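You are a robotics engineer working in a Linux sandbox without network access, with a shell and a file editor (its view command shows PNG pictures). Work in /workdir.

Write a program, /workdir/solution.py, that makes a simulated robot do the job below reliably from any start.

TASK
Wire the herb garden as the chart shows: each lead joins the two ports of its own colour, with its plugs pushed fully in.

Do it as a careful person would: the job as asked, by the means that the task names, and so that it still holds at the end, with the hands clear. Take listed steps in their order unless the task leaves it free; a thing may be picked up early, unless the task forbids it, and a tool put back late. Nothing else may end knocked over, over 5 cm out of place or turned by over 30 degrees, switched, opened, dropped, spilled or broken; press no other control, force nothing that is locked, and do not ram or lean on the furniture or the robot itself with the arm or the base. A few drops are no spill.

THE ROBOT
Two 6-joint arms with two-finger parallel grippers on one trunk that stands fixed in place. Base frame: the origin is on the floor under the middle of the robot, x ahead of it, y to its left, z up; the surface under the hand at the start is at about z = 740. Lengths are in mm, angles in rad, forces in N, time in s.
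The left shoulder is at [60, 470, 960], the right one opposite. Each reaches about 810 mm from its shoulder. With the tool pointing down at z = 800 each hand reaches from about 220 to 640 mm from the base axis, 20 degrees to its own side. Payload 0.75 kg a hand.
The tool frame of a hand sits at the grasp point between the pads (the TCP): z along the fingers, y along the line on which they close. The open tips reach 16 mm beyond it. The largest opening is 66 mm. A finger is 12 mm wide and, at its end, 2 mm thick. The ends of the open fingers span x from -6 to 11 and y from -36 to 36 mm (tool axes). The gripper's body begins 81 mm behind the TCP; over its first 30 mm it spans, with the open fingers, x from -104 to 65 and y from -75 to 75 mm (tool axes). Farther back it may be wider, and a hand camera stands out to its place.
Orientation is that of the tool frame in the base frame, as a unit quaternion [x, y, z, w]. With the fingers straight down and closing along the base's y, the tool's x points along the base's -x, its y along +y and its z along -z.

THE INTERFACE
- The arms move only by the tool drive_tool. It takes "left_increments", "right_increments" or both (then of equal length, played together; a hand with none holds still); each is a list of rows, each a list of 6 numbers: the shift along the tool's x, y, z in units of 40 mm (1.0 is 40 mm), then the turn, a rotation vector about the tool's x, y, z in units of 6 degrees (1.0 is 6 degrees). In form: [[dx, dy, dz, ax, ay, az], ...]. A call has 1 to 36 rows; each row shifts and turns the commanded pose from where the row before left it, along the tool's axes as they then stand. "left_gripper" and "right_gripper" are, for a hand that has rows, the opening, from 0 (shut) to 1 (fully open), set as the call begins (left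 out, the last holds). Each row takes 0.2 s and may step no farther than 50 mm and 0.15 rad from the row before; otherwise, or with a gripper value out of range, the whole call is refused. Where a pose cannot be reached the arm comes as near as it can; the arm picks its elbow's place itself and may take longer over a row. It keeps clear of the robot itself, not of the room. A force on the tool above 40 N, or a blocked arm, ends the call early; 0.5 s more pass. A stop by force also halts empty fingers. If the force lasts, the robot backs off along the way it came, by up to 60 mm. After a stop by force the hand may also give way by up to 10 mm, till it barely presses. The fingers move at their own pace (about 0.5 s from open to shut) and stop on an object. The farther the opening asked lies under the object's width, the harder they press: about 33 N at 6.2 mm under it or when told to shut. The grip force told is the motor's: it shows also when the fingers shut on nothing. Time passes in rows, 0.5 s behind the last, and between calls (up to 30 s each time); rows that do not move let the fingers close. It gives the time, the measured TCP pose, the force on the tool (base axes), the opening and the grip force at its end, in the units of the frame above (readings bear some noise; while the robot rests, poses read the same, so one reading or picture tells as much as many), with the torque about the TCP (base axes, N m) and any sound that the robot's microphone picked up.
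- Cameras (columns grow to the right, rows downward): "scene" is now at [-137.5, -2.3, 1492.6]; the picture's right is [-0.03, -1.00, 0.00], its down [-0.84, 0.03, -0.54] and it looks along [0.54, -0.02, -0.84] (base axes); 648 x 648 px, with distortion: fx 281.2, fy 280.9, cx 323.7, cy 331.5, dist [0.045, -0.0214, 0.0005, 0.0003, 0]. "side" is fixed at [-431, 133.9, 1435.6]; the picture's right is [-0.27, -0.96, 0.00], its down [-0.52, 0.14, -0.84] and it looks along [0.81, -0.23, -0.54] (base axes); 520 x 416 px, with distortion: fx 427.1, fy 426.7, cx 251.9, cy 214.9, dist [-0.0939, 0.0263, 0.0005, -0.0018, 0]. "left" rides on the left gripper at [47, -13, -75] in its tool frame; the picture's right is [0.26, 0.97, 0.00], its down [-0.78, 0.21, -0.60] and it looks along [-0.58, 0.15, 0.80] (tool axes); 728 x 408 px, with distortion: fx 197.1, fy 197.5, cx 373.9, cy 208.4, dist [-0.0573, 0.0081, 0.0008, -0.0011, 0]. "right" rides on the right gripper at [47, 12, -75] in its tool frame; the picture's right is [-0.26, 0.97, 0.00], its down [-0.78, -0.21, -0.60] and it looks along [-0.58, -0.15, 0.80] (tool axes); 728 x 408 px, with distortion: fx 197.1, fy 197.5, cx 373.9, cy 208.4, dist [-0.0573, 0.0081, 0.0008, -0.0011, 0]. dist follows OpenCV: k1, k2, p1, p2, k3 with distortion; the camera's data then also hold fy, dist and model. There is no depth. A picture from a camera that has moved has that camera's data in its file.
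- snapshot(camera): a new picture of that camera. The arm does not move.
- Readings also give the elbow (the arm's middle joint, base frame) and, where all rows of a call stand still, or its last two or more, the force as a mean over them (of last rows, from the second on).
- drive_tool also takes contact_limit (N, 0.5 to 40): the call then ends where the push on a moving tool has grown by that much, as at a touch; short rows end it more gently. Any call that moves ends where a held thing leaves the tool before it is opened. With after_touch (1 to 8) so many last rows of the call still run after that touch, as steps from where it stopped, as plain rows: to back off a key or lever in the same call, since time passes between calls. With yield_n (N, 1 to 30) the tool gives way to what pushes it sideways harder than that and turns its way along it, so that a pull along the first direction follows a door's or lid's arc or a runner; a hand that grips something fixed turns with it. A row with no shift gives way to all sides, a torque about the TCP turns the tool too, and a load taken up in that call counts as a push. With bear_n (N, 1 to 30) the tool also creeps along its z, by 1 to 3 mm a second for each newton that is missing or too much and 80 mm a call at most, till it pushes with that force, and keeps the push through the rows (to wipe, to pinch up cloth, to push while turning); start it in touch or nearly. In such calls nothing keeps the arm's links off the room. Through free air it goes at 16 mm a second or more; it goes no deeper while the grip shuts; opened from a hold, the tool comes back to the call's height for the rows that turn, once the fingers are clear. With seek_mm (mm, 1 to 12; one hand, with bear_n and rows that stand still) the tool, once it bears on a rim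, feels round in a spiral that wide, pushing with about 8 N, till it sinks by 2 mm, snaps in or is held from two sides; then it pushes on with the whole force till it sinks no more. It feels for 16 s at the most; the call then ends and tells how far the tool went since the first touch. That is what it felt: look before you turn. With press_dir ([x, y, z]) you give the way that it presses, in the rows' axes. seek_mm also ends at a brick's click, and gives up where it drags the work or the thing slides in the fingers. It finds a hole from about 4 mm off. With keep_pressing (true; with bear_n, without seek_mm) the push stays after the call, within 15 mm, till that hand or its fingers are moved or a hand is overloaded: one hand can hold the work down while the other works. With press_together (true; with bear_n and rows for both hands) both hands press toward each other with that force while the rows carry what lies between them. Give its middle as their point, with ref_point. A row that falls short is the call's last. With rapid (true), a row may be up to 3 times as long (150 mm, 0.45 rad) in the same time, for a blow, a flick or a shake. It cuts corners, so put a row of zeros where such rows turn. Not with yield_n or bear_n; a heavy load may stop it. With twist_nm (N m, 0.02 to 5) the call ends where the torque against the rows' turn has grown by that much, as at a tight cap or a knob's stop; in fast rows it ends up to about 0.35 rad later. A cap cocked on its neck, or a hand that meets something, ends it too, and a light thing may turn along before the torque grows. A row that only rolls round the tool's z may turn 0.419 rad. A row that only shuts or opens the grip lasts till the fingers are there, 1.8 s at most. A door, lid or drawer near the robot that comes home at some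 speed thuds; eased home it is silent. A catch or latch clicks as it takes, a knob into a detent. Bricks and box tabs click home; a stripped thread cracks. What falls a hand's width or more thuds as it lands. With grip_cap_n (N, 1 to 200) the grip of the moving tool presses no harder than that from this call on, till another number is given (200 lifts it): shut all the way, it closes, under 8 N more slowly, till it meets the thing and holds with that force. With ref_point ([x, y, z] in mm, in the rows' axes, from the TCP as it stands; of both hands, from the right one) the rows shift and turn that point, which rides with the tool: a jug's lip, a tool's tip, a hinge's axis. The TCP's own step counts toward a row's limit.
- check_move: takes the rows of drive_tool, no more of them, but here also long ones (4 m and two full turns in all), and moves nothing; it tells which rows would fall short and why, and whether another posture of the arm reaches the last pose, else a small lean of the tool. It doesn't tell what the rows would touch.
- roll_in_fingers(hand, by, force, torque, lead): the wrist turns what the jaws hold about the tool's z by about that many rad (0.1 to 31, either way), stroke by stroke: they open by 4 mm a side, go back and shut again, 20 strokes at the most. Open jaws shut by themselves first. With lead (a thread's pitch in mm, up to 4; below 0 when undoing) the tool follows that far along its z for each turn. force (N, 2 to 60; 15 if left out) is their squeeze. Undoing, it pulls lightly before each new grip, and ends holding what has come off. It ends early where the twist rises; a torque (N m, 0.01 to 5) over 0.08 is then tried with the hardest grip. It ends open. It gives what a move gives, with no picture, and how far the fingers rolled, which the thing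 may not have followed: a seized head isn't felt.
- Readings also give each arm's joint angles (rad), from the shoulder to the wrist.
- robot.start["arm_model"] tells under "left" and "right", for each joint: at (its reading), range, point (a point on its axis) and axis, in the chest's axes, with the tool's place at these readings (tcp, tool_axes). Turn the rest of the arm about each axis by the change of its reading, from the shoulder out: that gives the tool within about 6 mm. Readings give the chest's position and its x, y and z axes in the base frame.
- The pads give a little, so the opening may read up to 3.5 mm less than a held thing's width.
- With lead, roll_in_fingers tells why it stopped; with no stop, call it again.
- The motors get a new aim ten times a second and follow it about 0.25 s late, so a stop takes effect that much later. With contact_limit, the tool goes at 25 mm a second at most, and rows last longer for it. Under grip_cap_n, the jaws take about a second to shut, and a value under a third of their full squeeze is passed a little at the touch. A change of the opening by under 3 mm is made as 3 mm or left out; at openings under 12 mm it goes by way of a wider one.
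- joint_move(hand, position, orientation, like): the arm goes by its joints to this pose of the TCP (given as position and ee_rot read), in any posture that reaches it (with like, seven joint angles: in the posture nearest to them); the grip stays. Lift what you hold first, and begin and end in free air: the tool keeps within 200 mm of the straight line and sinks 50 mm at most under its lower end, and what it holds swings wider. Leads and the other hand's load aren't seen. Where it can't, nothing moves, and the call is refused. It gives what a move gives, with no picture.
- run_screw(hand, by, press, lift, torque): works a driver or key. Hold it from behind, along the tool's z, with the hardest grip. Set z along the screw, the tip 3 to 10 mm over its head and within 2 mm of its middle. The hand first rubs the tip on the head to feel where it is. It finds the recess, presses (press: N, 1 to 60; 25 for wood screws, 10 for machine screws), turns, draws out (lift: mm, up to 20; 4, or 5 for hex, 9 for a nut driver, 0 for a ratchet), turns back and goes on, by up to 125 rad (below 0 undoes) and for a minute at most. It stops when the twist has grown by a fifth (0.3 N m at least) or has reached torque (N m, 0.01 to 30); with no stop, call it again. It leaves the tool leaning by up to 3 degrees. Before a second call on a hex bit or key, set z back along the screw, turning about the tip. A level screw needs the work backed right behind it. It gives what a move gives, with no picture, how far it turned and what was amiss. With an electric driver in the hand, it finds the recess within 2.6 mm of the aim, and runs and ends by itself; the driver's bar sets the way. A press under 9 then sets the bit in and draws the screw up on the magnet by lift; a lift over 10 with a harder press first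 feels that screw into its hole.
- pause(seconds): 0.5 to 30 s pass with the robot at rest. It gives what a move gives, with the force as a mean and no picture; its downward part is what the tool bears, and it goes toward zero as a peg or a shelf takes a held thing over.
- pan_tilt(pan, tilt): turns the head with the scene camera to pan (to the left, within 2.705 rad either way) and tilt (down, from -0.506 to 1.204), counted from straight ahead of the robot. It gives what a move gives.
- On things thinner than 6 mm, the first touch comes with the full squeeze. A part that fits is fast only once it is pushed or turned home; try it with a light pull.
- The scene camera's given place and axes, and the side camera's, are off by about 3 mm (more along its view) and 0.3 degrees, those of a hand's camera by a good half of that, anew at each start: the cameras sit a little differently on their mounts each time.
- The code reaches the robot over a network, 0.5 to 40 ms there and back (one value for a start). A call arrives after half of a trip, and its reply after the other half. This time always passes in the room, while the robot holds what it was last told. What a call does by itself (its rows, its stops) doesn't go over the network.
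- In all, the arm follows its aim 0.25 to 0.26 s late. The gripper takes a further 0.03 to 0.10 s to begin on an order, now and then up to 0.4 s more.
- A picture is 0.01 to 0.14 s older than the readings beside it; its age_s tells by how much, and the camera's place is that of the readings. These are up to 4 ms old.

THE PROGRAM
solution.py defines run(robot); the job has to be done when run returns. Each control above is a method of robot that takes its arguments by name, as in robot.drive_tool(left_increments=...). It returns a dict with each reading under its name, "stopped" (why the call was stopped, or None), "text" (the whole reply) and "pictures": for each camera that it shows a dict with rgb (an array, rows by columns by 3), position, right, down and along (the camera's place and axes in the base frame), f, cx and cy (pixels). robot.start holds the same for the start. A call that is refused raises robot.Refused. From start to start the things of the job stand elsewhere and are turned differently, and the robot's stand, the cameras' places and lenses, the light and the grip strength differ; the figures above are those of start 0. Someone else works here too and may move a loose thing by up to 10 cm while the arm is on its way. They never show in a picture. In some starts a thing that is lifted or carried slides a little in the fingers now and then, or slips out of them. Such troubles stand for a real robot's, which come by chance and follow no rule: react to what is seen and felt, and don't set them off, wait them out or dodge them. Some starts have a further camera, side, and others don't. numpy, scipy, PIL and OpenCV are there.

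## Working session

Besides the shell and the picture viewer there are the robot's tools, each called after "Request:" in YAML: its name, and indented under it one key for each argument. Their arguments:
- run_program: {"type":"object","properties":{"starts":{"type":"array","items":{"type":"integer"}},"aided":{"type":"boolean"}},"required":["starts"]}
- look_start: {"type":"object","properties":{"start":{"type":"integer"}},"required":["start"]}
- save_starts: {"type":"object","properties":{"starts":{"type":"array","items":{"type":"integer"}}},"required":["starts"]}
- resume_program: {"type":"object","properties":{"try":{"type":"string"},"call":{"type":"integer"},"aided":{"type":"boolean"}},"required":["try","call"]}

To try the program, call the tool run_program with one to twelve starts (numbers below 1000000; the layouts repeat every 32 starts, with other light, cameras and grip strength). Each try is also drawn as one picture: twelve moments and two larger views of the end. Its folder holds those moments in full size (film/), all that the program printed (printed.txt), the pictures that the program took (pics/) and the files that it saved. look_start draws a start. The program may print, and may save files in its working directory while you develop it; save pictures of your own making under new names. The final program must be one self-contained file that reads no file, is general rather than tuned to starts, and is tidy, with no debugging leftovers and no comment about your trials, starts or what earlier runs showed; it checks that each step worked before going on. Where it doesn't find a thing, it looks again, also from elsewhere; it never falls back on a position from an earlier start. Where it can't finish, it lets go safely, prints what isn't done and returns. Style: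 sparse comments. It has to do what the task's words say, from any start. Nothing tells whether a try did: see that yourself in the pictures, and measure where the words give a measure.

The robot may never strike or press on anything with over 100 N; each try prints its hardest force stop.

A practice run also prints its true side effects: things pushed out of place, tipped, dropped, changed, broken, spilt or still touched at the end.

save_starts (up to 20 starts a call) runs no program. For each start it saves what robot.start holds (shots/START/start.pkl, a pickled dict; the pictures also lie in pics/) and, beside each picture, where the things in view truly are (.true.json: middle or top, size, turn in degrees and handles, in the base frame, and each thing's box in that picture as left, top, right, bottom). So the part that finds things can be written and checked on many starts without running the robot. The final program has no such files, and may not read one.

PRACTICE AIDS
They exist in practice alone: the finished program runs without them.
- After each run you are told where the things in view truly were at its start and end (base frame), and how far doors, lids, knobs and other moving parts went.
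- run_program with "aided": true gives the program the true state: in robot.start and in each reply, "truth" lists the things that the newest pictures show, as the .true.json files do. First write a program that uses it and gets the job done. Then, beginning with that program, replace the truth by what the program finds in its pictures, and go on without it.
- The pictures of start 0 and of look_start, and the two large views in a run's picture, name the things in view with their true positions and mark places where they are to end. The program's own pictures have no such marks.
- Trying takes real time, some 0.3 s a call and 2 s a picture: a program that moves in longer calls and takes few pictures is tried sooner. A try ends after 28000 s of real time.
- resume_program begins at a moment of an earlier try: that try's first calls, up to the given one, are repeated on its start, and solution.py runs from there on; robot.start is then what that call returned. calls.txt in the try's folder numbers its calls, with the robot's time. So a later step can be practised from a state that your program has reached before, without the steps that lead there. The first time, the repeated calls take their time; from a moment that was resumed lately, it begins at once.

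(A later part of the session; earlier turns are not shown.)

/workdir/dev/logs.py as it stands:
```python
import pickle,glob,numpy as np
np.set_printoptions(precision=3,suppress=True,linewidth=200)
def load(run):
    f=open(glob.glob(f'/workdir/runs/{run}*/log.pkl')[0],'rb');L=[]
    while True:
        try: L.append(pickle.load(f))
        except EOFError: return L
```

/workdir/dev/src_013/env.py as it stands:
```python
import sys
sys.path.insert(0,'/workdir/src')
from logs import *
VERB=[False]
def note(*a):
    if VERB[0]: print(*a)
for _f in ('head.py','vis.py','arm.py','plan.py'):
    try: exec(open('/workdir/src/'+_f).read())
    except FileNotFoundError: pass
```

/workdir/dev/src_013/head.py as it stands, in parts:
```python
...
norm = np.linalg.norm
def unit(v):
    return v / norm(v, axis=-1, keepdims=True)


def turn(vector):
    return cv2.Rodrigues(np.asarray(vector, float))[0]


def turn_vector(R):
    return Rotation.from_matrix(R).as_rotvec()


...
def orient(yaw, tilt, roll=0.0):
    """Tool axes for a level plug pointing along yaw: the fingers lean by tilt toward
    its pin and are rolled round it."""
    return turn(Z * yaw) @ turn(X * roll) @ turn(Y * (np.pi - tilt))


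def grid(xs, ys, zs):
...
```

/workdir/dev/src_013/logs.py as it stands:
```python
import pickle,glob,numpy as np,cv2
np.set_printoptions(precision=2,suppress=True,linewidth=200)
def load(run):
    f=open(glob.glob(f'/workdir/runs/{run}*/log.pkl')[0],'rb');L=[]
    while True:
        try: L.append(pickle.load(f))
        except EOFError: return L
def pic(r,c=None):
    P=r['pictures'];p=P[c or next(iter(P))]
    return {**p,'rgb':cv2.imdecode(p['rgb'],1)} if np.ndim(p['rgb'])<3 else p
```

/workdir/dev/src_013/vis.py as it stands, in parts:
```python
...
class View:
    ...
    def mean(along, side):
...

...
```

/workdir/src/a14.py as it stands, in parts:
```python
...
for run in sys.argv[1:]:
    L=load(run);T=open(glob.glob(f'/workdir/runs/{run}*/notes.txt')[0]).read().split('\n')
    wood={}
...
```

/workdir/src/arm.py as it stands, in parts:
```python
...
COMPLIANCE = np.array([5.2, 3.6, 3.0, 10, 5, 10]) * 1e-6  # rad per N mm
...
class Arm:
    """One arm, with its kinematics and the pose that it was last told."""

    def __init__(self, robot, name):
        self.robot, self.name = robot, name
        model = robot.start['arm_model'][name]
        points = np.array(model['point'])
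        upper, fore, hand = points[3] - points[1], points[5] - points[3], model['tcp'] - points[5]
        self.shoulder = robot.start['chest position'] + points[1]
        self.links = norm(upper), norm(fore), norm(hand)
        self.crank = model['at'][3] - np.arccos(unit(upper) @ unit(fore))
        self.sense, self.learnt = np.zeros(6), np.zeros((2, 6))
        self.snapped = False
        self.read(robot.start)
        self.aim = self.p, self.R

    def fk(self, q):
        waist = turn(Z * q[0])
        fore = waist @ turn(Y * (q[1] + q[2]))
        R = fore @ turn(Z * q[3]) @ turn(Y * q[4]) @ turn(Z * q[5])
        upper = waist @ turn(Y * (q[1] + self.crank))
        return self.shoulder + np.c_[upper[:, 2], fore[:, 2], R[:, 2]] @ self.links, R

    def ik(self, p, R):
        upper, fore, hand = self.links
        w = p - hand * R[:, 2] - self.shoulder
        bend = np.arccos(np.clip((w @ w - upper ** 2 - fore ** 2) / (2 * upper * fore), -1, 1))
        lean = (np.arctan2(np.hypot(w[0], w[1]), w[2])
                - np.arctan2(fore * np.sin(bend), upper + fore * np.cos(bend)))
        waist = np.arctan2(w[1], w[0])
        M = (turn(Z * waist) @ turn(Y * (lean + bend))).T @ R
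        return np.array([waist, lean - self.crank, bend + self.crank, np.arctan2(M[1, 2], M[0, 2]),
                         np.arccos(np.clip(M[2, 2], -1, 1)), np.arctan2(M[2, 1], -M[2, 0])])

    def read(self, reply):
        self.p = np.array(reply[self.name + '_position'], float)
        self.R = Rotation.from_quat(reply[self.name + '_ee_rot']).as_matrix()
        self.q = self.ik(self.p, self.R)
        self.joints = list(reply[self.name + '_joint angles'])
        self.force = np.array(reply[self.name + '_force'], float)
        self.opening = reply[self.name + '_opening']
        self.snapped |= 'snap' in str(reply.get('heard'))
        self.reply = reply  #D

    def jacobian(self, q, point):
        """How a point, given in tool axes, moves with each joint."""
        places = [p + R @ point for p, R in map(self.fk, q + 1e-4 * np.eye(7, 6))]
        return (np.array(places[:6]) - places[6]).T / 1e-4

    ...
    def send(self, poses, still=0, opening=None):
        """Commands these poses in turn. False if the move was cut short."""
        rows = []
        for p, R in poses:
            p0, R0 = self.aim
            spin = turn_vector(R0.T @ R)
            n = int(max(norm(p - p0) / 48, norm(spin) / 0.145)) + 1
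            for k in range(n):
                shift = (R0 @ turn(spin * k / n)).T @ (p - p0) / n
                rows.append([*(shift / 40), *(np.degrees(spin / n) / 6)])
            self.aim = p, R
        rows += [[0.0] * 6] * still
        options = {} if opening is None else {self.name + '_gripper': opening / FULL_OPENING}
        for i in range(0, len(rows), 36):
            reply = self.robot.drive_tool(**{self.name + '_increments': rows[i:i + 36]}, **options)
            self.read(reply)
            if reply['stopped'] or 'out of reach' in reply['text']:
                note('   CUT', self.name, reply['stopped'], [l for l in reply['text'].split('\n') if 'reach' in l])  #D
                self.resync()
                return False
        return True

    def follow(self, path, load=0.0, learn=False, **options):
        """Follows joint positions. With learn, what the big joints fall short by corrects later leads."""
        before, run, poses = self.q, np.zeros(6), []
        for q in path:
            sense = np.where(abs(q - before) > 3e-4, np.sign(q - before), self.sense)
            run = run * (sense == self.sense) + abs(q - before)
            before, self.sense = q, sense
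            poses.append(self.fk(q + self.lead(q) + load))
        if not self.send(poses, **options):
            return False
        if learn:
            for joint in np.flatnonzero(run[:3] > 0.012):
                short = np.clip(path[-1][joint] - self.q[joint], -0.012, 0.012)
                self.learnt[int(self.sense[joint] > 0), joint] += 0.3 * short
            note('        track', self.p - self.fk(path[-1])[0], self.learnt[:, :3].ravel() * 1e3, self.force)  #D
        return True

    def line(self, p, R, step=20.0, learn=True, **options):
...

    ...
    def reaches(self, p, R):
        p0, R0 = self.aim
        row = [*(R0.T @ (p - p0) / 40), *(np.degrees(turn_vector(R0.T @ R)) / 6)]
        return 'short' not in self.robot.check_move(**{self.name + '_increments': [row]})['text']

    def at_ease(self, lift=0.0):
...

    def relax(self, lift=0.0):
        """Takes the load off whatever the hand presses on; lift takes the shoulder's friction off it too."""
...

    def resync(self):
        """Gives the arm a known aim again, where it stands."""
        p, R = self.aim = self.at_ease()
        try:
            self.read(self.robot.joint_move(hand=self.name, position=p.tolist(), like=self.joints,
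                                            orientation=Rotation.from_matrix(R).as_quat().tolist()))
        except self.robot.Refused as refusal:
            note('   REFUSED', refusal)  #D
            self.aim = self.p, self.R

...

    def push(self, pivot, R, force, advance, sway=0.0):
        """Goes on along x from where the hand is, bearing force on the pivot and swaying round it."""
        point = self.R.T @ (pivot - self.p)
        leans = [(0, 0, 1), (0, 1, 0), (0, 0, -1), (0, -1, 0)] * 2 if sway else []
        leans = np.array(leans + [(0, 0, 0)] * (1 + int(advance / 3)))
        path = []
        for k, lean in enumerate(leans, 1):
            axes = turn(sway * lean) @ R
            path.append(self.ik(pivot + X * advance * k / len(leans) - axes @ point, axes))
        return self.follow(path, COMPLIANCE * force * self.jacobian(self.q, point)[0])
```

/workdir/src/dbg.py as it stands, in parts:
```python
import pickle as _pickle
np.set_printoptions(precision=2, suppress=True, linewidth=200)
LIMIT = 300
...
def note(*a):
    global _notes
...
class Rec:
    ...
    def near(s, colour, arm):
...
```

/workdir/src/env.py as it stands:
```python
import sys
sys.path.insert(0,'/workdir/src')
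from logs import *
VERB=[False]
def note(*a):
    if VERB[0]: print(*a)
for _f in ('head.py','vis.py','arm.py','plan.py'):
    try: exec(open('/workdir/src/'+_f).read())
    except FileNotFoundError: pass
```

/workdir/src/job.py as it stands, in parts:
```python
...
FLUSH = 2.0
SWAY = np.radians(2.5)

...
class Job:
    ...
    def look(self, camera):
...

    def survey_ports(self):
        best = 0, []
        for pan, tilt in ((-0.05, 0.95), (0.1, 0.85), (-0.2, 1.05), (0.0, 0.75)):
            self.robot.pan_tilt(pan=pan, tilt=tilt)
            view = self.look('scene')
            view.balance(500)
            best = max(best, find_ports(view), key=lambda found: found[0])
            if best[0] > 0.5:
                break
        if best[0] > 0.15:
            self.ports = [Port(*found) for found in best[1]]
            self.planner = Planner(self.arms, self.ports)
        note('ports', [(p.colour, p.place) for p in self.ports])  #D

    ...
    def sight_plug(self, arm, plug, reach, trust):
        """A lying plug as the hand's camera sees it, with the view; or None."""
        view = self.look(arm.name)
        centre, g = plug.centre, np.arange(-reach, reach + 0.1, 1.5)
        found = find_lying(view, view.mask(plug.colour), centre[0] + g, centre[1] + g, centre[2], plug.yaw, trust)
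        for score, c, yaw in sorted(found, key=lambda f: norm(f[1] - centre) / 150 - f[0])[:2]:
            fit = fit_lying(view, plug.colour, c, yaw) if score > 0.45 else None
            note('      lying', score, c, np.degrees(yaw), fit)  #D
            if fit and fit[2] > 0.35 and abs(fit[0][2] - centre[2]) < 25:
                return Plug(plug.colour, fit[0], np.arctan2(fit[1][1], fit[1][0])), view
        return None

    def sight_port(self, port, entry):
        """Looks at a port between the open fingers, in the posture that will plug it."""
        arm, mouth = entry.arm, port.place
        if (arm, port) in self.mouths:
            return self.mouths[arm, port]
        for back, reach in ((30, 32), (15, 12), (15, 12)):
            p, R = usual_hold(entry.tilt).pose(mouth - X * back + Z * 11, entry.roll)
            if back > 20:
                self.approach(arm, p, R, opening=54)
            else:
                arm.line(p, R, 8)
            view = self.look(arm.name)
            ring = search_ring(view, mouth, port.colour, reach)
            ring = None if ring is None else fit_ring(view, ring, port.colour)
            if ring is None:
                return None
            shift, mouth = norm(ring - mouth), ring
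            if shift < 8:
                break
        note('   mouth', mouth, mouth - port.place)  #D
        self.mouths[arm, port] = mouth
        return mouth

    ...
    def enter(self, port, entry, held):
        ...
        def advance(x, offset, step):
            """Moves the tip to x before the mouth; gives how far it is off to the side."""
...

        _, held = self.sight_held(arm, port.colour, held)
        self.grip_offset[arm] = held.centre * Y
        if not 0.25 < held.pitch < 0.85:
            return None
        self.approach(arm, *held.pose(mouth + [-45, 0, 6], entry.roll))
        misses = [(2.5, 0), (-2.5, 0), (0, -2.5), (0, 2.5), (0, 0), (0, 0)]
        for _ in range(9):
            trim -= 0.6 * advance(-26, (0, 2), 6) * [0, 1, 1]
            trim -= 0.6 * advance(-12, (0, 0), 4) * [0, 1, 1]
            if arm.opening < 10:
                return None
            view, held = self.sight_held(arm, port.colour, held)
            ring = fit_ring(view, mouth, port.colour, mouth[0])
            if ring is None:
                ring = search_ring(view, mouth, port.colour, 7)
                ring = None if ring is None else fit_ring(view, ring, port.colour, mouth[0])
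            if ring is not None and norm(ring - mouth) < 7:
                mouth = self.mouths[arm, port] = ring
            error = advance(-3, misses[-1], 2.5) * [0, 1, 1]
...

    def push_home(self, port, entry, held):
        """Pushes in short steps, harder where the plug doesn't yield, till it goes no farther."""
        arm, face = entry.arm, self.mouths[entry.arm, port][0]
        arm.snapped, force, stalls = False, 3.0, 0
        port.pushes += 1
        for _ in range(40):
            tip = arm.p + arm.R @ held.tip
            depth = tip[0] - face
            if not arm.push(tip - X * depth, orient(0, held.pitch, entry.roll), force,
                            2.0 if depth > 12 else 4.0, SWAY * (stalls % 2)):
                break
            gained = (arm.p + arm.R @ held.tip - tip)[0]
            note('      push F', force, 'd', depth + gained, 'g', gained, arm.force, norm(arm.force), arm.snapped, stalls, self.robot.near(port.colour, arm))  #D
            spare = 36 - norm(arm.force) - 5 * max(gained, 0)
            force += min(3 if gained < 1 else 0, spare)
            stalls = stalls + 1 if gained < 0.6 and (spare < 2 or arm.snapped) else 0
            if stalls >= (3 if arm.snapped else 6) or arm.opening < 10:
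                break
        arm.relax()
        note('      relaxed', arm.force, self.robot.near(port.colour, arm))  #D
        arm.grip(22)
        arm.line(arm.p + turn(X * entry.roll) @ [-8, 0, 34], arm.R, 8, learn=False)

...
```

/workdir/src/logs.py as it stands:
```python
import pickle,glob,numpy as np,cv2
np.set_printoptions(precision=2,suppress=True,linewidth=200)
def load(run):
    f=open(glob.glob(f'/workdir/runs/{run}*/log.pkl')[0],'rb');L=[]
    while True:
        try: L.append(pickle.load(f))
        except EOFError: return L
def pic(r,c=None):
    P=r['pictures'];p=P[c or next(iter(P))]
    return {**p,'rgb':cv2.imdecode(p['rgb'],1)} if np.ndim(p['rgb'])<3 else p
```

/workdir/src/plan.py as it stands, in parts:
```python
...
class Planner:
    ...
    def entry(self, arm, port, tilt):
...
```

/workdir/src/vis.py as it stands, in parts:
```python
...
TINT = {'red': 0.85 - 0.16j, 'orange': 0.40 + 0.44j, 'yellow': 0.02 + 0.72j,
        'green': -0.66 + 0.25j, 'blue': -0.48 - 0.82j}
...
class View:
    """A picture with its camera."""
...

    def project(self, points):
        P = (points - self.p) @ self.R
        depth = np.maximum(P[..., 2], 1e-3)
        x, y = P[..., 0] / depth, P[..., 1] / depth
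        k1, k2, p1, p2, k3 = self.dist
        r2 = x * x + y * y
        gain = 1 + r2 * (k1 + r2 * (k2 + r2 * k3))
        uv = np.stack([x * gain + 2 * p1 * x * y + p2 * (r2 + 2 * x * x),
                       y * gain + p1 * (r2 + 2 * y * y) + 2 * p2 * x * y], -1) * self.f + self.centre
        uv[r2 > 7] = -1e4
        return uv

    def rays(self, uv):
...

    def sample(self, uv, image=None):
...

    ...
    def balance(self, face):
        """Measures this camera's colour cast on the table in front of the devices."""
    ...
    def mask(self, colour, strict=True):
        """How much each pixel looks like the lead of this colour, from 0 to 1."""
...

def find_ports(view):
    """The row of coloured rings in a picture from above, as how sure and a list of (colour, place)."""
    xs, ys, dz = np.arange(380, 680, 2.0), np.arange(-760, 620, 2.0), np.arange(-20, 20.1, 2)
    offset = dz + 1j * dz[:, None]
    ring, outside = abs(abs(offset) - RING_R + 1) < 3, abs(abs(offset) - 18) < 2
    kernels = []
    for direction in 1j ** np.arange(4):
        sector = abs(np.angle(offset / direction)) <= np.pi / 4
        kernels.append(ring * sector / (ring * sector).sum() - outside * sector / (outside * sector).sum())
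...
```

View /workdir/dev/v.png

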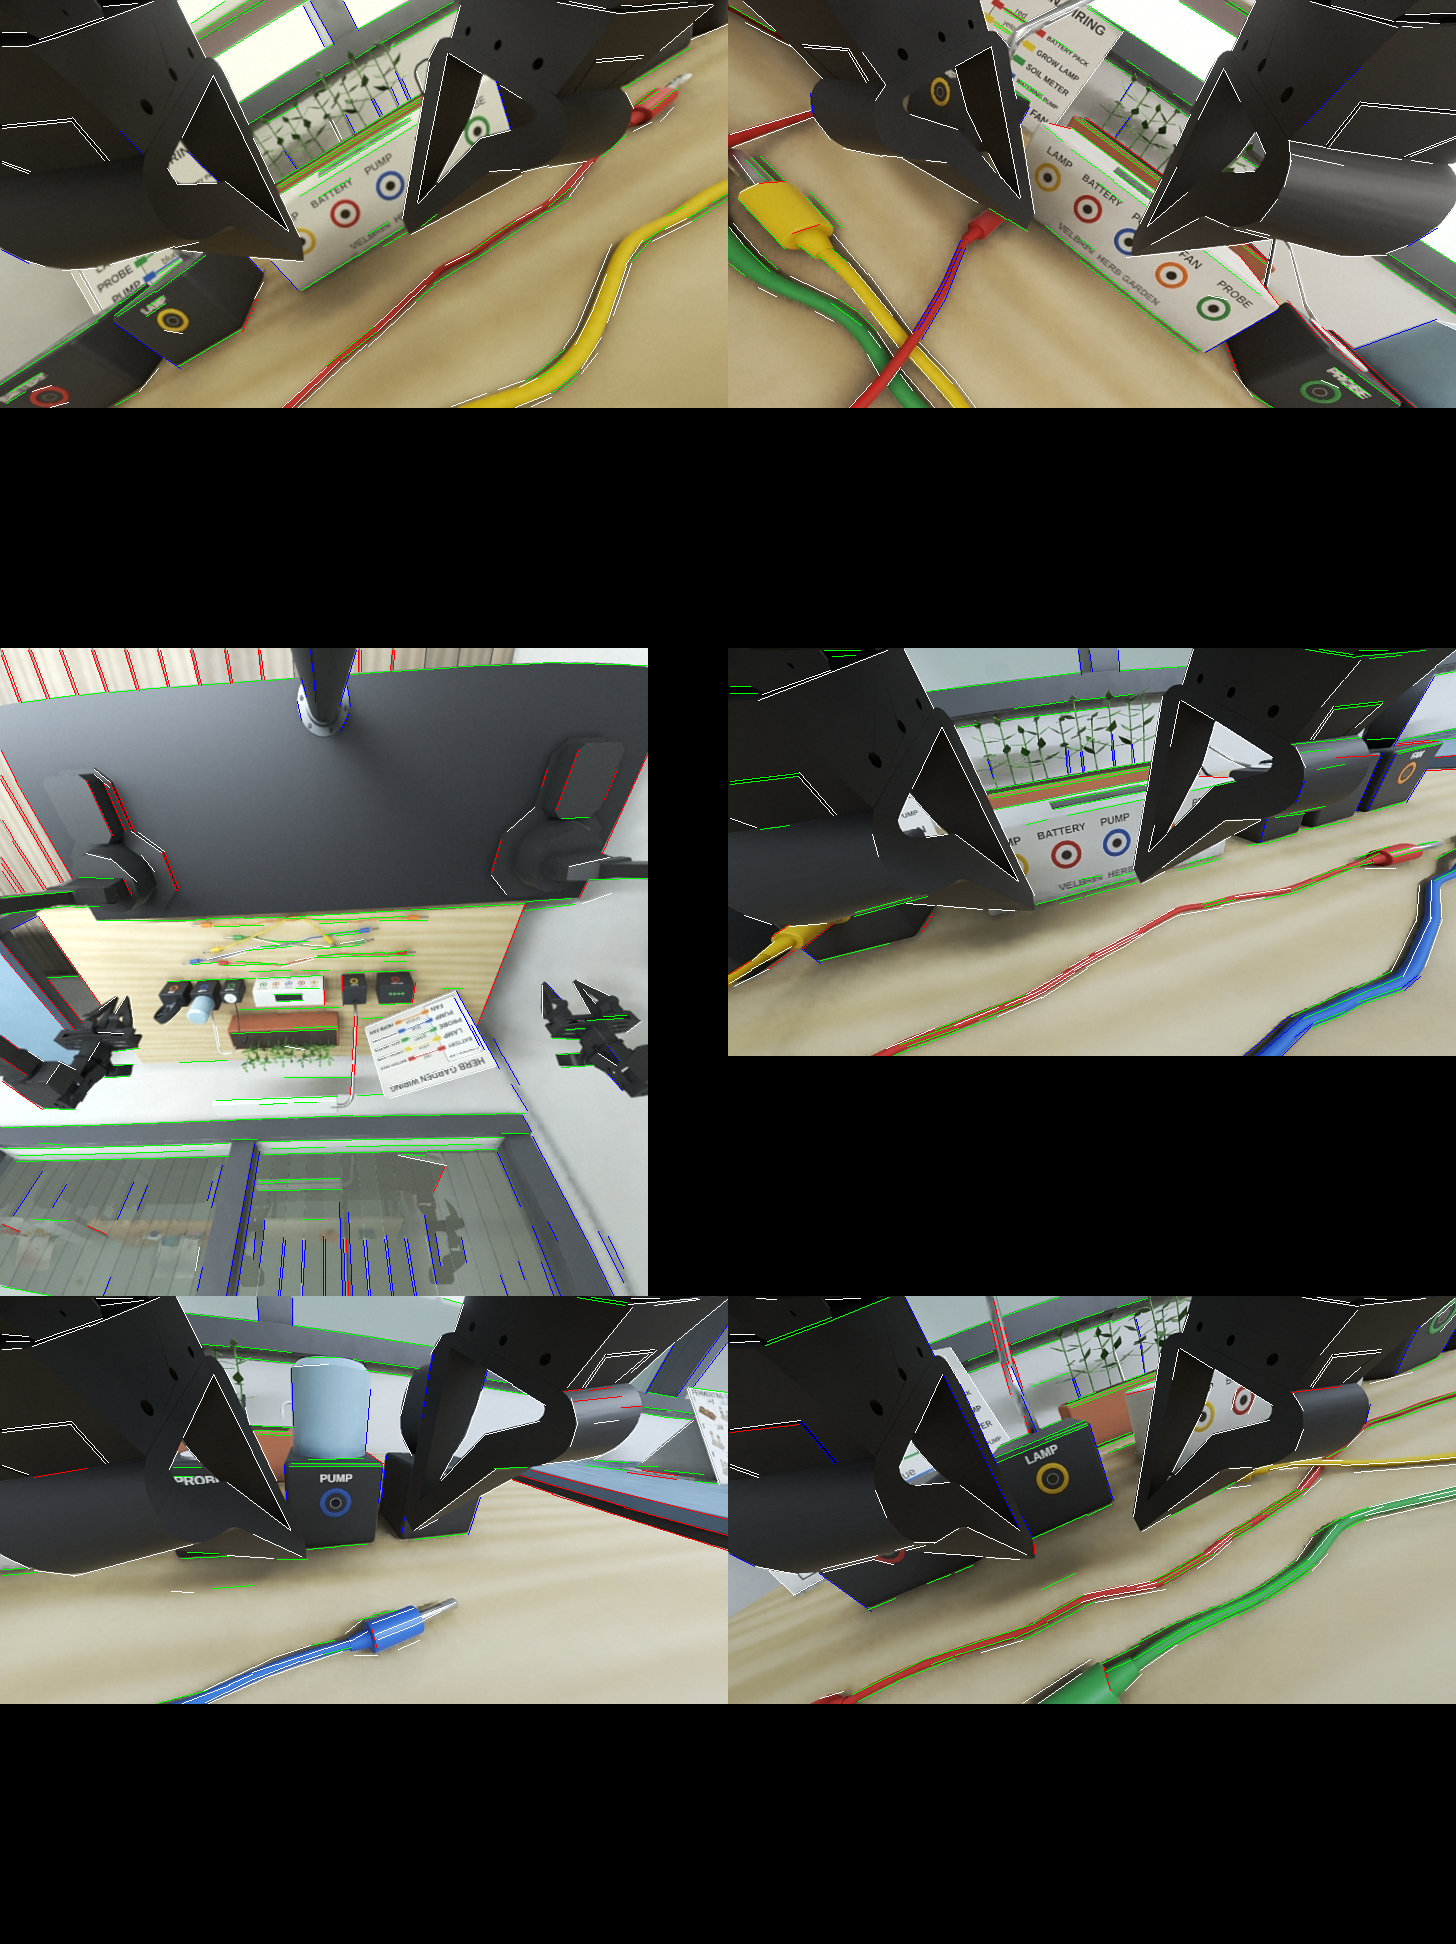

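```bash
cd /workdir/src && cat > t8.py <<'E'
import env
from env import *
import sys,time,re
def segments(v):
    g=np.uint8(255*(v.rgb.mean(-1)/255)**0.7)
    S=cv2.createLineSegmentDetector().detect(g)[0].reshape(-1,2,2).astype(float)
    leads=cv2.dilate(np.max([v.mask(c) for c in TINT],0),np.ones((9,9)))
    return S[(norm(S[:,0]-S[:,1],axis=1)>14)&(v.sample(S.mean(1),leads)<0.4)]
def skew(views):
    N,Ls=[],[]
    for v,o in zip(views,views[::-1]):
        S=segments(v)
        if o is not v:
            T=segments(o);d=unit(T[:,1]-T[:,0]);n=d[:,::-1]*[1,-1]
            off=S[:,None]-T.mean(1)[None,:,None]
            twin=(abs((off*n[None,:,None]).sum(-1)).max(-1)<1)&(norm(off.mean(2),axis=-1)<40)
            S=S[~twin.any(1)]
        r=unit(v.rays(S.reshape(-1,2))).reshape(-1,2,3);N.append(unit(np.cross(r[:,0],r[:,1])));Ls.append(norm(S[:,0]-S[:,1],axis=1))
    N,Ls=np.vstack(N),np.hstack(Ls);sig=0.004+0.25/Ls
    w=np.zeros(3)
    for span in (0.14,0.02):
        g=np.linspace(-span,span,21);W=w+grid(g[:,None,None],g[:,None],g).reshape(-1,3)
        res=abs(N[None]-np.cross(W[:,None],N[None])).min(-1)
        sc=(np.sqrt(Ls)*np.exp(-0.5*(res/np.maximum(sig,span/15))**2)).sum(1)-((W/0.05)**2).sum(1)*2
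        w=W[sc.argmax()]
    r=abs(N-np.cross(w,N));k=r.argmin(1)[r.min(1)<1.5*sig]
    return np.degrees(w),np.bincount(k,minlength=3),round(sc.max())
for run in sys.argv[1:]:
    L=load(run);T=open(glob.glob(f'/workdir/runs/{run}*/notes.txt')[0]).read().split('\n');P=[]
    for l in T:
        if l.startswith('PLUG'): P=[];h=l[l.index(')',l.index('yaw')+16)+1:][:60]
        if l.startswith('      pic'): P.append(int(l.split()[1]))
        if l.startswith('   mouth'):
            V=[View(pic(L[n][2])) for n in P[-2:]]
            for v in V:v.balance(500)
            t=time.time();print(run,P,h,'|',*skew(V),'|',skew(V[:1])[0],skew(V[1:])[0],round(time.time()-t,1))
E
python3 t8.py 015_start0 015_start1 013
```

```text
015_start0 [44, 46] ) left [30.  0.  0.] [448.  64. 782.] 0.69 t 51.50 | [ 0.23 -1.38 -0.8 ] [11 55 16] 418 | [ 0.11 -2.86 -0.92] [ 0.   -0.92 -1.15] 0.8
015_start0 [132, 134] ) right [30.  8.  0.] [ 448. -106.  782.] 4.17 t 144.90 | [-1.15 -0.23  0.  ] [11 60 19] 500 | [-1.03 -0.34  0.  ] [-1.15  0.    0.11] 0.8
015_start0 [194, 196] ) right [ 30.   0. -12.] [ 448. -426.  782.] 0.00 t 211.30 | [-1.03  0.    0.11] [11 48 27] 495 | [-1.15 -0.11  0.46] [-1.03  0.    0.  ] 0.8
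015_start1 [10, 12] ) right [37. 15. 24.] [558.  -6. 782.] 7.14 t 8.30 | [ 2.64  1.72 -2.29] [ 1 57 22] 488 | [ 2.64  1.83 -2.18] [ 2.75  1.95 -2.52] 0.7
015_start1 [86, 88] ) left [ 37.   0. -24.] [558.  -6. 782.] 4.23 t 98.20 | [ 1.72 -2.29 -4.58] [17 63 17] 514 | [ 1.6  -2.29 -4.7 ] [ 1.72 -2.41 -4.47] 0.9
013 [10, 12] ) right [30. -8. 12.] [448.  66. 782.] 7.32 | [-1.15  0.11  0.34] [13 47 13] 382 | [-1.15  0.23 -0.11] [-1.03  0.92  1.03] 0.8
013 [86, 88] ) right [30.  8.  0.] [ 448. -106.  782.] 3.07 | [-1.03 -0.11 -0.11] [ 8 61 27] 534 | [-1.15  0.   -0.11] [-1.03 -0.23 -0.11] 0.8
013 [186, 188] ) right [30.  0.  0.] [ 448. -106.  782.] 0.00 | [-1.03 -0.11 -0.34] [10 60 33] 549 | [-1.03 -0.11 -0.23] [-1.03 -0.23 -0.11] 0.9
013 [285, 287] ) right [30.  0.  0.] [ 448. -106.  782.] 0.00 | [-1.15 -0.34  0.23] [ 9 65 29] 552 | [-1.03 -0.23 -0.11] [-1.03 -0.34  0.8 ] 0.8
013 [389, 391] ) left [30. -8.  0.] [448. 198. 782.] 3.07 | [ 0.11  0.23 -1.15] [ 9 38  2] 264 | [ 0.46  5.04 -0.69] [ 0.46  3.78 -0.57] 0.7
013 [488, 490] ) right [ 30.   0. -12.] [ 448. -426.  782.] 3.67 | [-1.15 -0.11  0.46] [13 42 25] 496 | [-1.26 -0.23  0.92] [-1.03  0.    0.11] 0.7
013 [506, 508] ) right [ 30.  -8. -12.] [ 448. -426.  782.] 6.74 | [-1.03  0.    0.23] [17 39 29] 514 | [-1.15 -0.11  0.92] [-1.03  0.   -0.11] 0.8
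013 [521, 523] ) right [ 30.   0. -12.] [ 448. -426.  782.] 3.67 | [-1.15 -0.11  0.46] [15 47 28] 541 | [-1.15 -0.11  0.57] [-1.15 -0.11  0.34] 0.8
013 [588, 590] ) right [30.  0.  0.] [ 448. -234.  782.] 0.00 | [-1.15 -1.15  0.8 ] [11 52 21] 456 | [-0.92 -0.11  0.  ] [-1.03 -1.15  0.8 ] 0.8
013 [677, 679] ) right [30.  0.  0.] [ 448. -234.  782.] 0.00 | [-1.03  0.   -0.11] [12 70  9] 511 | [-1.03 -0.11  0.34] [-0.92  0.11 -0.11] 0.8
013 [768, 770] ) right [30.  0.  0.] [ 448. -234.  782.] 0.00 | [-1.15 -0.11  0.57] [12 67  9] 478 | [-1.03 -0.11  0.57] [-1.03  0.    0.34] 0.8
013 [858, 860] ) right [30.  0.  0.] [ 448. -234.  782.] 0.00 | [-1.15  0.    0.46] [13 57 14] 460 | [-1.03 -0.11  0.23] [-1.03  0.    0.8 ] 0.8
013 [945, 947] ) right [30.  0.  0.] [ 448. -234.  782.] 0.46 | [-1.03  0.    0.11] [13 57 11] 469 | [-1.03 -0.11  0.11] [-0.8   0.    0.23] 0.7
013 [1054, 1056] ) left [ 25. -15.   0.] [448. 198. 782.] 8.32 | [ 0.23 -1.38 -1.15] [ 8 24  6] 224 | [ 0.69 -7.45 -0.23] [ 0.46 -2.86 -0.46] 0.6
013 [1119, 1121] ) right [30.  0. -6.] [ 448. -336.  782.] 1.26 | [-1.03  0.   -0.11] [19 52 23] 522 | [-1.03  0.    0.11] [-1.03  0.23  0.11] 0.8
013 [1186, 1188] ) right [30.  0. -6.] [ 448. -336.  782.] 1.26 | [-1.03  0.11  0.11] [16 51 20] 498 | [-1.03  0.23  0.23] [-1.03  0.    0.11] 0.8
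013 [1270, 1272] ) right [30.  0. -6.] [ 448. -336.  782.] 1.26 | [-1.03  0.11 -0.11] [17 45 25] 476 | [-1.03  0.11  0.11] [-0.92  0.    0.  ] 0.7
013 [1361, 1363] ) right [30.  0. -6.] [ 448. -336.  782.] 1.26 | [-1.03  0.23 -0.23] [13 41 22] 431 | [-1.03  0.23  0.11] [-1.15  0.11  0.57] 0.7
013 [1430, 1432] ) right [30.  0. 12.] [ 448. -526.  782.] 2.87 | [0.   0.   0.92] [22 28 18] 418 | [0.   0.   0.92] [0.   0.11 1.03] 1.0
013 [1459, 1461] ) right [30.  0. 12.] [ 448. -526.  782.] 2.87 | [0.   0.11 0.92] [24 27 21] 428 | [0.   0.11 1.03] [0.   0.   1.03] 0.7
013 [1488, 1490] ) right [30.  0. 12.] [ 448. -526.  782.] 2.87 | [0.   0.   1.03] [23 26 19] 406 | [0.11 0.11 0.92] [0.   0.11 1.03] 0.7
013 [1517, 1519] ) right [30.  0. 12.] [ 448. -526.  782.] 2.87 | [0.   0.11 0.92] [24 28 16] 397 | [0.   0.11 0.92] [0.   0.11 0.92] 0.6
013 [1546, 1548] ) right [30.  0. 12.] [ 448. -526.  782.] 2.87 | [0.11 0.11 1.03] [23 29 19] 416 | [0.11 0.11 0.8 ] [0.11 0.23 0.92] 0.7
013 [1575, 1577] ) right [30.  0. 12.] [ 448. -526.  782.] 2.87 | [0.   0.11 0.8 ] [19 33 16] 396 | [0.11 0.23 0.69] [0.   0.11 1.03] 0.7
013 [1604, 1606] ) right [30.  0. 12.] [ 448. -526.  782.] 2.87 | [0.   0.11 0.8 ] [25 32 18] 420 | [0.   0.11 0.8 ] [0.   0.11 0.92] 0.7
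013 [1633, 1635] ) right [30.  0. 12.] [ 448. -526.  782.] 2.87 | [0.   0.11 0.8 ] [21 32 23] 432 | [0.   0.11 0.8 ] [0.11 0.11 1.03] 0.7
013 [1670, 1672] ) right [30.  0. 12.] [ 448. -526.  782.] 2.87 | [0.   0.   1.03] [20 31 22] 427 | [0.   0.11 1.03] [0.   0.   1.26] 0.7
013 [1699, 1701] ) right [30.  0. 12.] [ 448. -526.  782.] 2.87 | [0.   0.11 0.69] [23 35 19] 457 | [0.11 0.11 0.69] [0.   0.11 1.03] 0.7
013 [1728, 1730] ) right [30.  0. 12.] [ 448. -526.  782.] 2.87 | [0.   0.   1.03] [25 28 19] 426 | [0.   0.11 0.92] [0.   0.11 0.92] 0.7
013 [1757, 1759] ) right [30.  0. 12.] [ 448. -526.  782.] 2.87 | [0.   0.   1.03] [27 32 20] 449 | [0.   0.   1.03] [0.   0.11 1.15] 0.7
013 [1786, 1788] ) right [30.  0. 12.] [ 448. -526.  782.] 2.87 | [0.   0.11 0.92] [26 29 19] 426 | [0.   0.11 0.92] [0.   0.11 1.03] 0.7
013 [1815, 1817] ) right [30.  0. 12.] [ 448. -526.  782.] 2.87 | [0.   0.   0.92] [27 29 19] 451 | [0.   0.11 0.92] [0.   0.11 0.8 ] 0.7
013 [1844, 1846] ) right [30.  0. 12.] [ 448. -526.  782.] 2.87 | [0.   0.   1.15] [25 24 17] 414 | [0.   0.11 0.92] [0.   0.   1.26] 0.7
013 [1873, 1875] ) right [30.  0. 12.] [ 448. -526.  782.] 2.87 | [0.   0.11 0.8 ] [26 30 22] 428 | [0.11 0.23 0.46] [0.   0.11 1.03] 0.8
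013 [1902, 1904] ) right [30.  0. 12.] [ 448. -526.  782.] 2.87 | [0.11 0.11 0.8 ] [25 30 22] 449 | [0.11 0.11 0.92] [0.11 0.23 0.69] 0.7
013 [1931, 1933] ) right [30.  0. 12.] [ 448. -526.  782.] 2.87 | [0.   0.   1.15] [24 32 22] 436 | [0.   0.11 1.03] [0.11 0.11 0.92] 0.7
013 [1960, 1962] ) right [30.  0. 12.] [ 448. -526.  782.] 2.87 | [0.   0.   0.92] [24 29 19] 415 | [0.   0.23 0.8 ] [0.   0.11 0.57] 0.8
013 [1989, 1991] ) right [30.  0. 12.] [ 448. -526.  782.] 2.87 | [0.   0.   1.03] [23 29 20] 424 | [0.   0.11 0.92] [0.   0.   1.03] 0.8
```

```bash
cd /workdir/src && python3 - <<'E'
import sys;sys.argv=['x']
exec(open('t8.py').read())
for run in ('015_start1',):
    L=load(run);last=None
    for n,(name,k,r) in enumerate(L):
        if 'left_position' in r: last=r
        if name=='snapshot' and k['camera']!='scene':
            c=k['camera'];v=View(pic(r));v.balance(550);w,cnt,sc=skew([v])
            R=Rotation.from_quat(last[c+'_ee_rot']).as_matrix()
            print(n,c,np.round(last[c+'_position']),'q',np.round(last[c+'_joint angles'],1)[4:],'world',w,'tool',R.T@w,cnt,sc)
E
```

```text
10 right [478. -13. 809.] q [-0.9  0.4  1.9] world [ 2.64  1.83 -2.18] tool [-0.45  0.79  3.77] [ 1 35 14] 313
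12 right [491. -20. 803.] q [-0.9  0.3  1.8] world [ 2.75  1.95 -2.52] tool [-0.33  0.75  4.13] [ 2 28 13] 281
16 right [ 486. -195.  834.] q [-0.6  1.5  2.5] world [ 2.41  0.46 -1.72] tool [1.54 1.92 1.7 ] [34 25 20] 430
18 right [ 488. -217.  787.] q [-0.7  1.4  2.6] world [ 2.29  0.34 -2.18] tool [1.74 1.67 2.07] [16 13 17] 252
20 right [ 496. -219.  770.] q [-0.7  1.3  2.6] world [ 2.41  0.11 -2.18] tool [1.57 1.76 2.23] [13 12 13] 226
35 right [ 432. -215.  827.] q [-0.6  1.4  2.7] world [ 2.41  0.34 -2.29] tool [1.84 1.77 2.16] [42 19 12] 437
40 right [488. -18. 793.] q [-1.2  0.4  2.2] world [ 2.52  2.06 -1.83] tool [-0.24  1.14  3.55] [ 4 30 19] 294
74 right [510.  23. 799.] q [-0.9  0.5  1.8] world [ 2.64  1.83 -1.49] tool [-0.57  1.11  3.31] [ 7 31 18] 277
76 right [498.  27. 804.] q [-0.9  0.5  1.9] world [ 2.64  2.29 -1.83] tool [-0.22  1.36  3.7 ] [ 7 24 14] 251
78 right [508.  24. 814.] q [-0.9  0.5  1.8] world [ 2.64  1.72 -1.83] tool [-0.39  0.84  3.52] [ 4 33 21] 327
86 left [478.   0. 808.] q [-0.9  0.4  1.8] world [ 1.6  -2.29 -4.7 ] tool [ 1.84 -0.15  5.15] [ 9 43  9] 327
88 left [480. -22. 812.] q [-0.8  0.4  1.7] world [ 1.72 -2.41 -4.47] tool [ 1.65 -0.37  5.09] [10 44  8] 317
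92 left [493.  37. 833.] q [-0.7  1.   1.5] world [ 1.72 -2.41 -4.01] tool [ 1.4  -2.66  3.98] [11 39  7] 275
94 left [506.  28. 802.] q [-0.7  0.9  1.4] world [ 1.49 -2.18 -4.47] tool [ 1.64 -2.3   4.35] [ 5 41 12] 285
96 left [503.  28. 783.] q [-0.7  0.9  1.4] world [ 1.6  -2.86 -4.47] tool [ 1.58 -2.98  4.4 ] [ 6 32 11] 238
109 left [433.  24. 829.] q [-0.7  1.   1.5] world [ 1.26 -2.64 -4.35] tool [ 1.76 -2.76  4.1 ] [ 6 40  8] 255
114 left [488. -23. 798.] q [-0.4  0.5  1.3] world [ 1.6  -2.98 -4.13] tool [ 1.05 -1.04  5.13] [13 42  9] 322
121 left [491. -19. 799.] q [-0.4  0.5  1.3] world [ 1.72 -3.09 -4.13] tool [ 0.94 -1.17  5.22] [ 8 33  6] 267
128 left [491. -18. 799.] q [-0.   0.6  0.9] world [ 1.72 -3.09 -3.44] tool [-0.08 -1.44  4.72] [14 39 11] 325
174 left [509.   1. 821.] q [0.  0.6 0.9] world [ 1.83 -3.21 -3.44] tool [-0.19 -1.58  4.79] [14 32 17] 348
179 left [515. -16. 800.] q [-0.7  0.4  1.6] world [ 1.83 -2.64 -4.13] tool [ 1.45 -0.72  4.97] [ 8 40 10] 354
213 left [532.   6. 829.] q [0.1 0.8 0.8] world [ 1.95 -3.44 -3.09] tool [-0.59 -1.88  4.62] [14 34 17] 336
218 left [529. -15. 799.] q [-0.6  0.5  1.5] world [ 1.95 -3.09 -4.01] tool [ 1.39 -1.23  5.1 ] [ 9 40 14] 359
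230 left [521.  -2. 828.] q [-0.7  0.5  1.6] world [ 2.06 -2.75 -4.13] tool [ 1.46 -0.91  5.09] [10 32  7] 272
238 right [ 456. -300.  832.] q [-0.3  1.1  2.1] world [ 2.06  0.23 -2.75] tool [0.79 2.07 2.63] [44 18 21] 450
240 right [ 453. -320.  788.] q [-0.3  1.   2.2] world [ 1.83 -0.34 -2.86] tool [0.49 1.85 2.83] [37 14 23] 405
242 right [ 452. -322.  771.] q [-0.3  1.   2.3] world [ 1.95 -0.34 -3.21] tool [0.58 1.96 3.17] [40 14 26] 404
```

```bash
cd /workdir/src && python3 - <<'E'
import re
def sub(f,a,b,cnt=1):
    s=open(f).read();assert a in s,(f,a);open(f,'w').write(s.replace(a,b,cnt))
# arm: skew
sub('arm.py','''    """One arm, with its kinematics and the pose that it was last told."""''','''    """One arm, with its kinematics and the pose that it was last told.

    skew turns the hand's axes as they are read into the true ones.
    """''')
sub('arm.py','''        self.snapped = False
        self.read(robot.start)
        self.aim = self.p, self.R
''','''        self.skew, self.snapped = np.eye(3), False
        self.read(robot.start)
        self.aim = self.p, self.R
''')
sub('arm.py','''        return self.shoulder + np.c_[upper[:, 2], fore[:, 2], R[:, 2]] @ self.links, R
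''','''        return self.shoulder + np.c_[upper[:, 2], fore[:, 2], R[:, 2]] @ self.links, self.skew @ R
''')
sub('arm.py','''        upper, fore, hand = self.links
        w = p''','''        (upper, fore, hand), R = self.links, self.skew.T @ R
        w = p''')
sub('arm.py',"self.R = Rotation.from_quat(","self.R = self.skew @ Rotation.from_quat(")
sub('arm.py','''    def jacobian(self''','''    def correct(self, rotation):
        self.skew, self.R = rotation @ self.skew, rotation @ self.R

    def jacobian(self''')
sub('arm.py','''            p0, R0 = self.aim
            spin''','''            (p0, R0), R = self.aim, self.skew.T @ R
            spin''')
sub('arm.py','''    def follow(self, path, load=0.0, learn=False, **options):''','''    def follow(self, path, loads=0.0, learn=False, **options):''')
sub('arm.py','''        for q in path:
            sense =''','''        for q, load in zip(path, np.broadcast_to(loads, (len(path), 6))):
            sense =''')
sub('arm.py',"turn_vector(R0.T @ R)) / 6)]\n        return 'short'","turn_vector(R0.T @ self.skew.T @ R)) / 6)]\n        return 'short'")
sub('arm.py','''        p, R = self.aim = self.at_ease()
        try:''','''        p, R = self.at_ease()
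        p, R = self.aim = p, self.skew.T @ R
        try:''')
sub('arm.py',"            self.aim = self.p, self.R\n\n    def grip","            self.aim = self.p, self.skew.T @ self.R\n\n    def grip")
s=open('arm.py').read()
s=s[:s.index('    def push(self')]+'''    def push(self, pivot, R, advance, force, gentle, leans):
        """Goes on along x from where the hand is, bearing force on the pivot and leaning round it.

        While the arm stretches, its friction adds to the force that is read, so it bears no more than gentle then.
        """
        point = self.R.T @ (pivot - self.p)
        path = []
        for k, lean in enumerate(leans, 1):
            axes = turn(lean) @ R
            path.append(self.ik(pivot + X * advance * k / len(leans) - axes @ point, axes))
        drawing_in = np.diff([q[2] for q in [self.q] + path]) > 0.004
        forces = np.where(drawing_in, force, min(force, gentle))
        return self.follow(path, np.outer(forces, COMPLIANCE * self.jacobian(self.q, point)[0]))
'''
open('arm.py','w').write(s)
# vis: skew
sub('vis.py','''    def project(self, points):''','''    def turned(self, rotation, about):
        other = copy.copy(self)
        other.p, other.R = about + rotation @ (self.p - about), rotation @ self.R
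        return other

    def project(self, points):''')
sub('vis.py','''def find_ports(view):''','''def find_skew(view):
    """The small turn of the camera that lines up the straight edges in its picture with the base's axes."""
    found = cv2.createLineSegmentDetector().detect(np.uint8(255 * (view.rgb.mean(-1) / 255) ** 0.7))[0]
    ends = np.reshape([] if found is None else found, (-1, 2, 2)).astype(float)
    leads = cv2.dilate(np.max([view.mask(c) for c in TINT], 0), np.ones((9, 9)))
    ends = ends[(norm(ends[:, 0] - ends[:, 1], axis=1) > 14) & (view.sample(ends.mean(1), leads) < 0.4)]
    if len(ends) < 20:
        return np.eye(3)
    length = norm(ends[:, 0] - ends[:, 1], axis=1)
    normals, best = unit(np.cross(view.rays(ends[:, 0]), view.rays(ends[:, 1]))), np.zeros(3)
    for span in (0.14, 0.02):
        g = np.linspace(-span, span, 21)
        turns = best + grid(g[:, None, None], g[:, None], g).reshape(-1, 3)
        misfit = abs(normals + np.cross(turns[:, None], normals)).min(-1) / np.maximum(0.004 + 0.25 / length, span / 15)
        best = turns[(np.exp(-misfit ** 2 / 2) @ np.sqrt(length) - turns ** 2 @ [800, 3000, 800]).argmax()]
    note('      skew', np.degrees(best))  #D
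    return turn(best)


def find_ports(view):''')
# job
sub('job.py','''    def survey_ports(self):''','''    def look_from(self, arm, level=False):
        """A picture of the hand's camera. With level, it also tells how the hand is truly turned."""
        view = self.look(arm.name).turned(arm.skew, arm.p)
        if level:
            rotation = find_skew(view)
            arm.correct(rotation)
            view = view.turned(rotation, arm.p)
        return view

    def survey_ports(self):''')
s=open('job.py').read()
s=s.replace('''                arm.line(p, R, 8)
            view = self.look(arm.name)''','''                arm.line(p, R, 8)
            view = self.look_from(arm, level=True)''')
s=s.replace("view = self.look(arm.name)\n","view = self.look_from(arm)\n")
s=s.replace("            if shift < 8:\n","            if shift < 8 and back < 20:\n")
a=s.index('    def push_home');b=s.index('        arm.relax()\n')
s=s[:a]+'''    def push_home(self, port, entry, held):
        """Pushes in short steps, swaying, and harder where the plug doesn't yield, till it goes no farther."""
        arm, mouth = entry.arm, self.mouths[entry.arm, port]
        arm.snapped, force, gained, stalls = False, 6.0, 3.0, 0
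        gentle = max(np.sqrt(max(33 ** 2 - norm(self.drag[1:]) ** 2, 0)) + self.drag[0], 5)
        port.pushes += 1
        for _ in range(30):
            tip = arm.p + arm.R @ held.tip
            depth = tip[0] - mouth[0]
            arm.push(tip - X * depth, orient(0, held.pitch, entry.roll), np.clip(gained, 1, 3), force, gentle, SWAY)
            gained = (arm.p + arm.R @ held.tip - tip)[0]
            note('      push F', force, gentle, 'd', depth + gained, 'g', gained, (tip - mouth)[1:], arm.force, arm.snapped, self.robot.near(port.colour, arm))  #D
            stalls = stalls + 1 if gained < 0.6 and (arm.snapped or force >= 33) else 0
            if stalls >= (1 if arm.snapped else 4) or arm.opening < 10 or norm((tip - mouth)[1:]) > 12:
                break
            force = min(force + 3 * (gained < 2), 33)
'''+s[b:]
s=s.replace("SWAY = np.radians(2.5)","SWAY = np.radians([(3, 0, 1.5), (0, 1.5, 0), (-3, 0, -1.5), (0, -1.5, 0)] * 2 + [(0, 0, 0)])")
s=s.replace("            trim -= 0.6 * advance(-12, (0, 0), 4) * [0, 1, 1]\n","            trim -= 0.6 * advance(-12, (0, 0), 4) * [0, 1, 1]\n            self.drag = arm.force\n")
open('job.py','w').write(s)
E
sed -i 's/^LIMIT = .*/LIMIT = 200/; s/precision=2/precision=1/' dbg.py; ./mk; python3 - <<'E'
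import env
from env import *
VERB[0]=True
L=load('015_start1');v=View(pic(L[88][2]));v.balance(550);r=find_skew(v);find_skew(v.turned(r,v.p))
L=load('015_start0')
for n in (44,46,106,124):
    v=View(pic(L[n][2]));v.balance(450);r=find_skew(v)
E
```

```text
      skew [-1.72  2.41  4.47]
      skew [0.11 0.11 0.  ]
      skew [-0.11  2.29  0.8 ]
      skew [0.   0.92 1.15]
      skew [-0.34  1.38  0.57]
      skew [-0.46  1.26  0.34]
```

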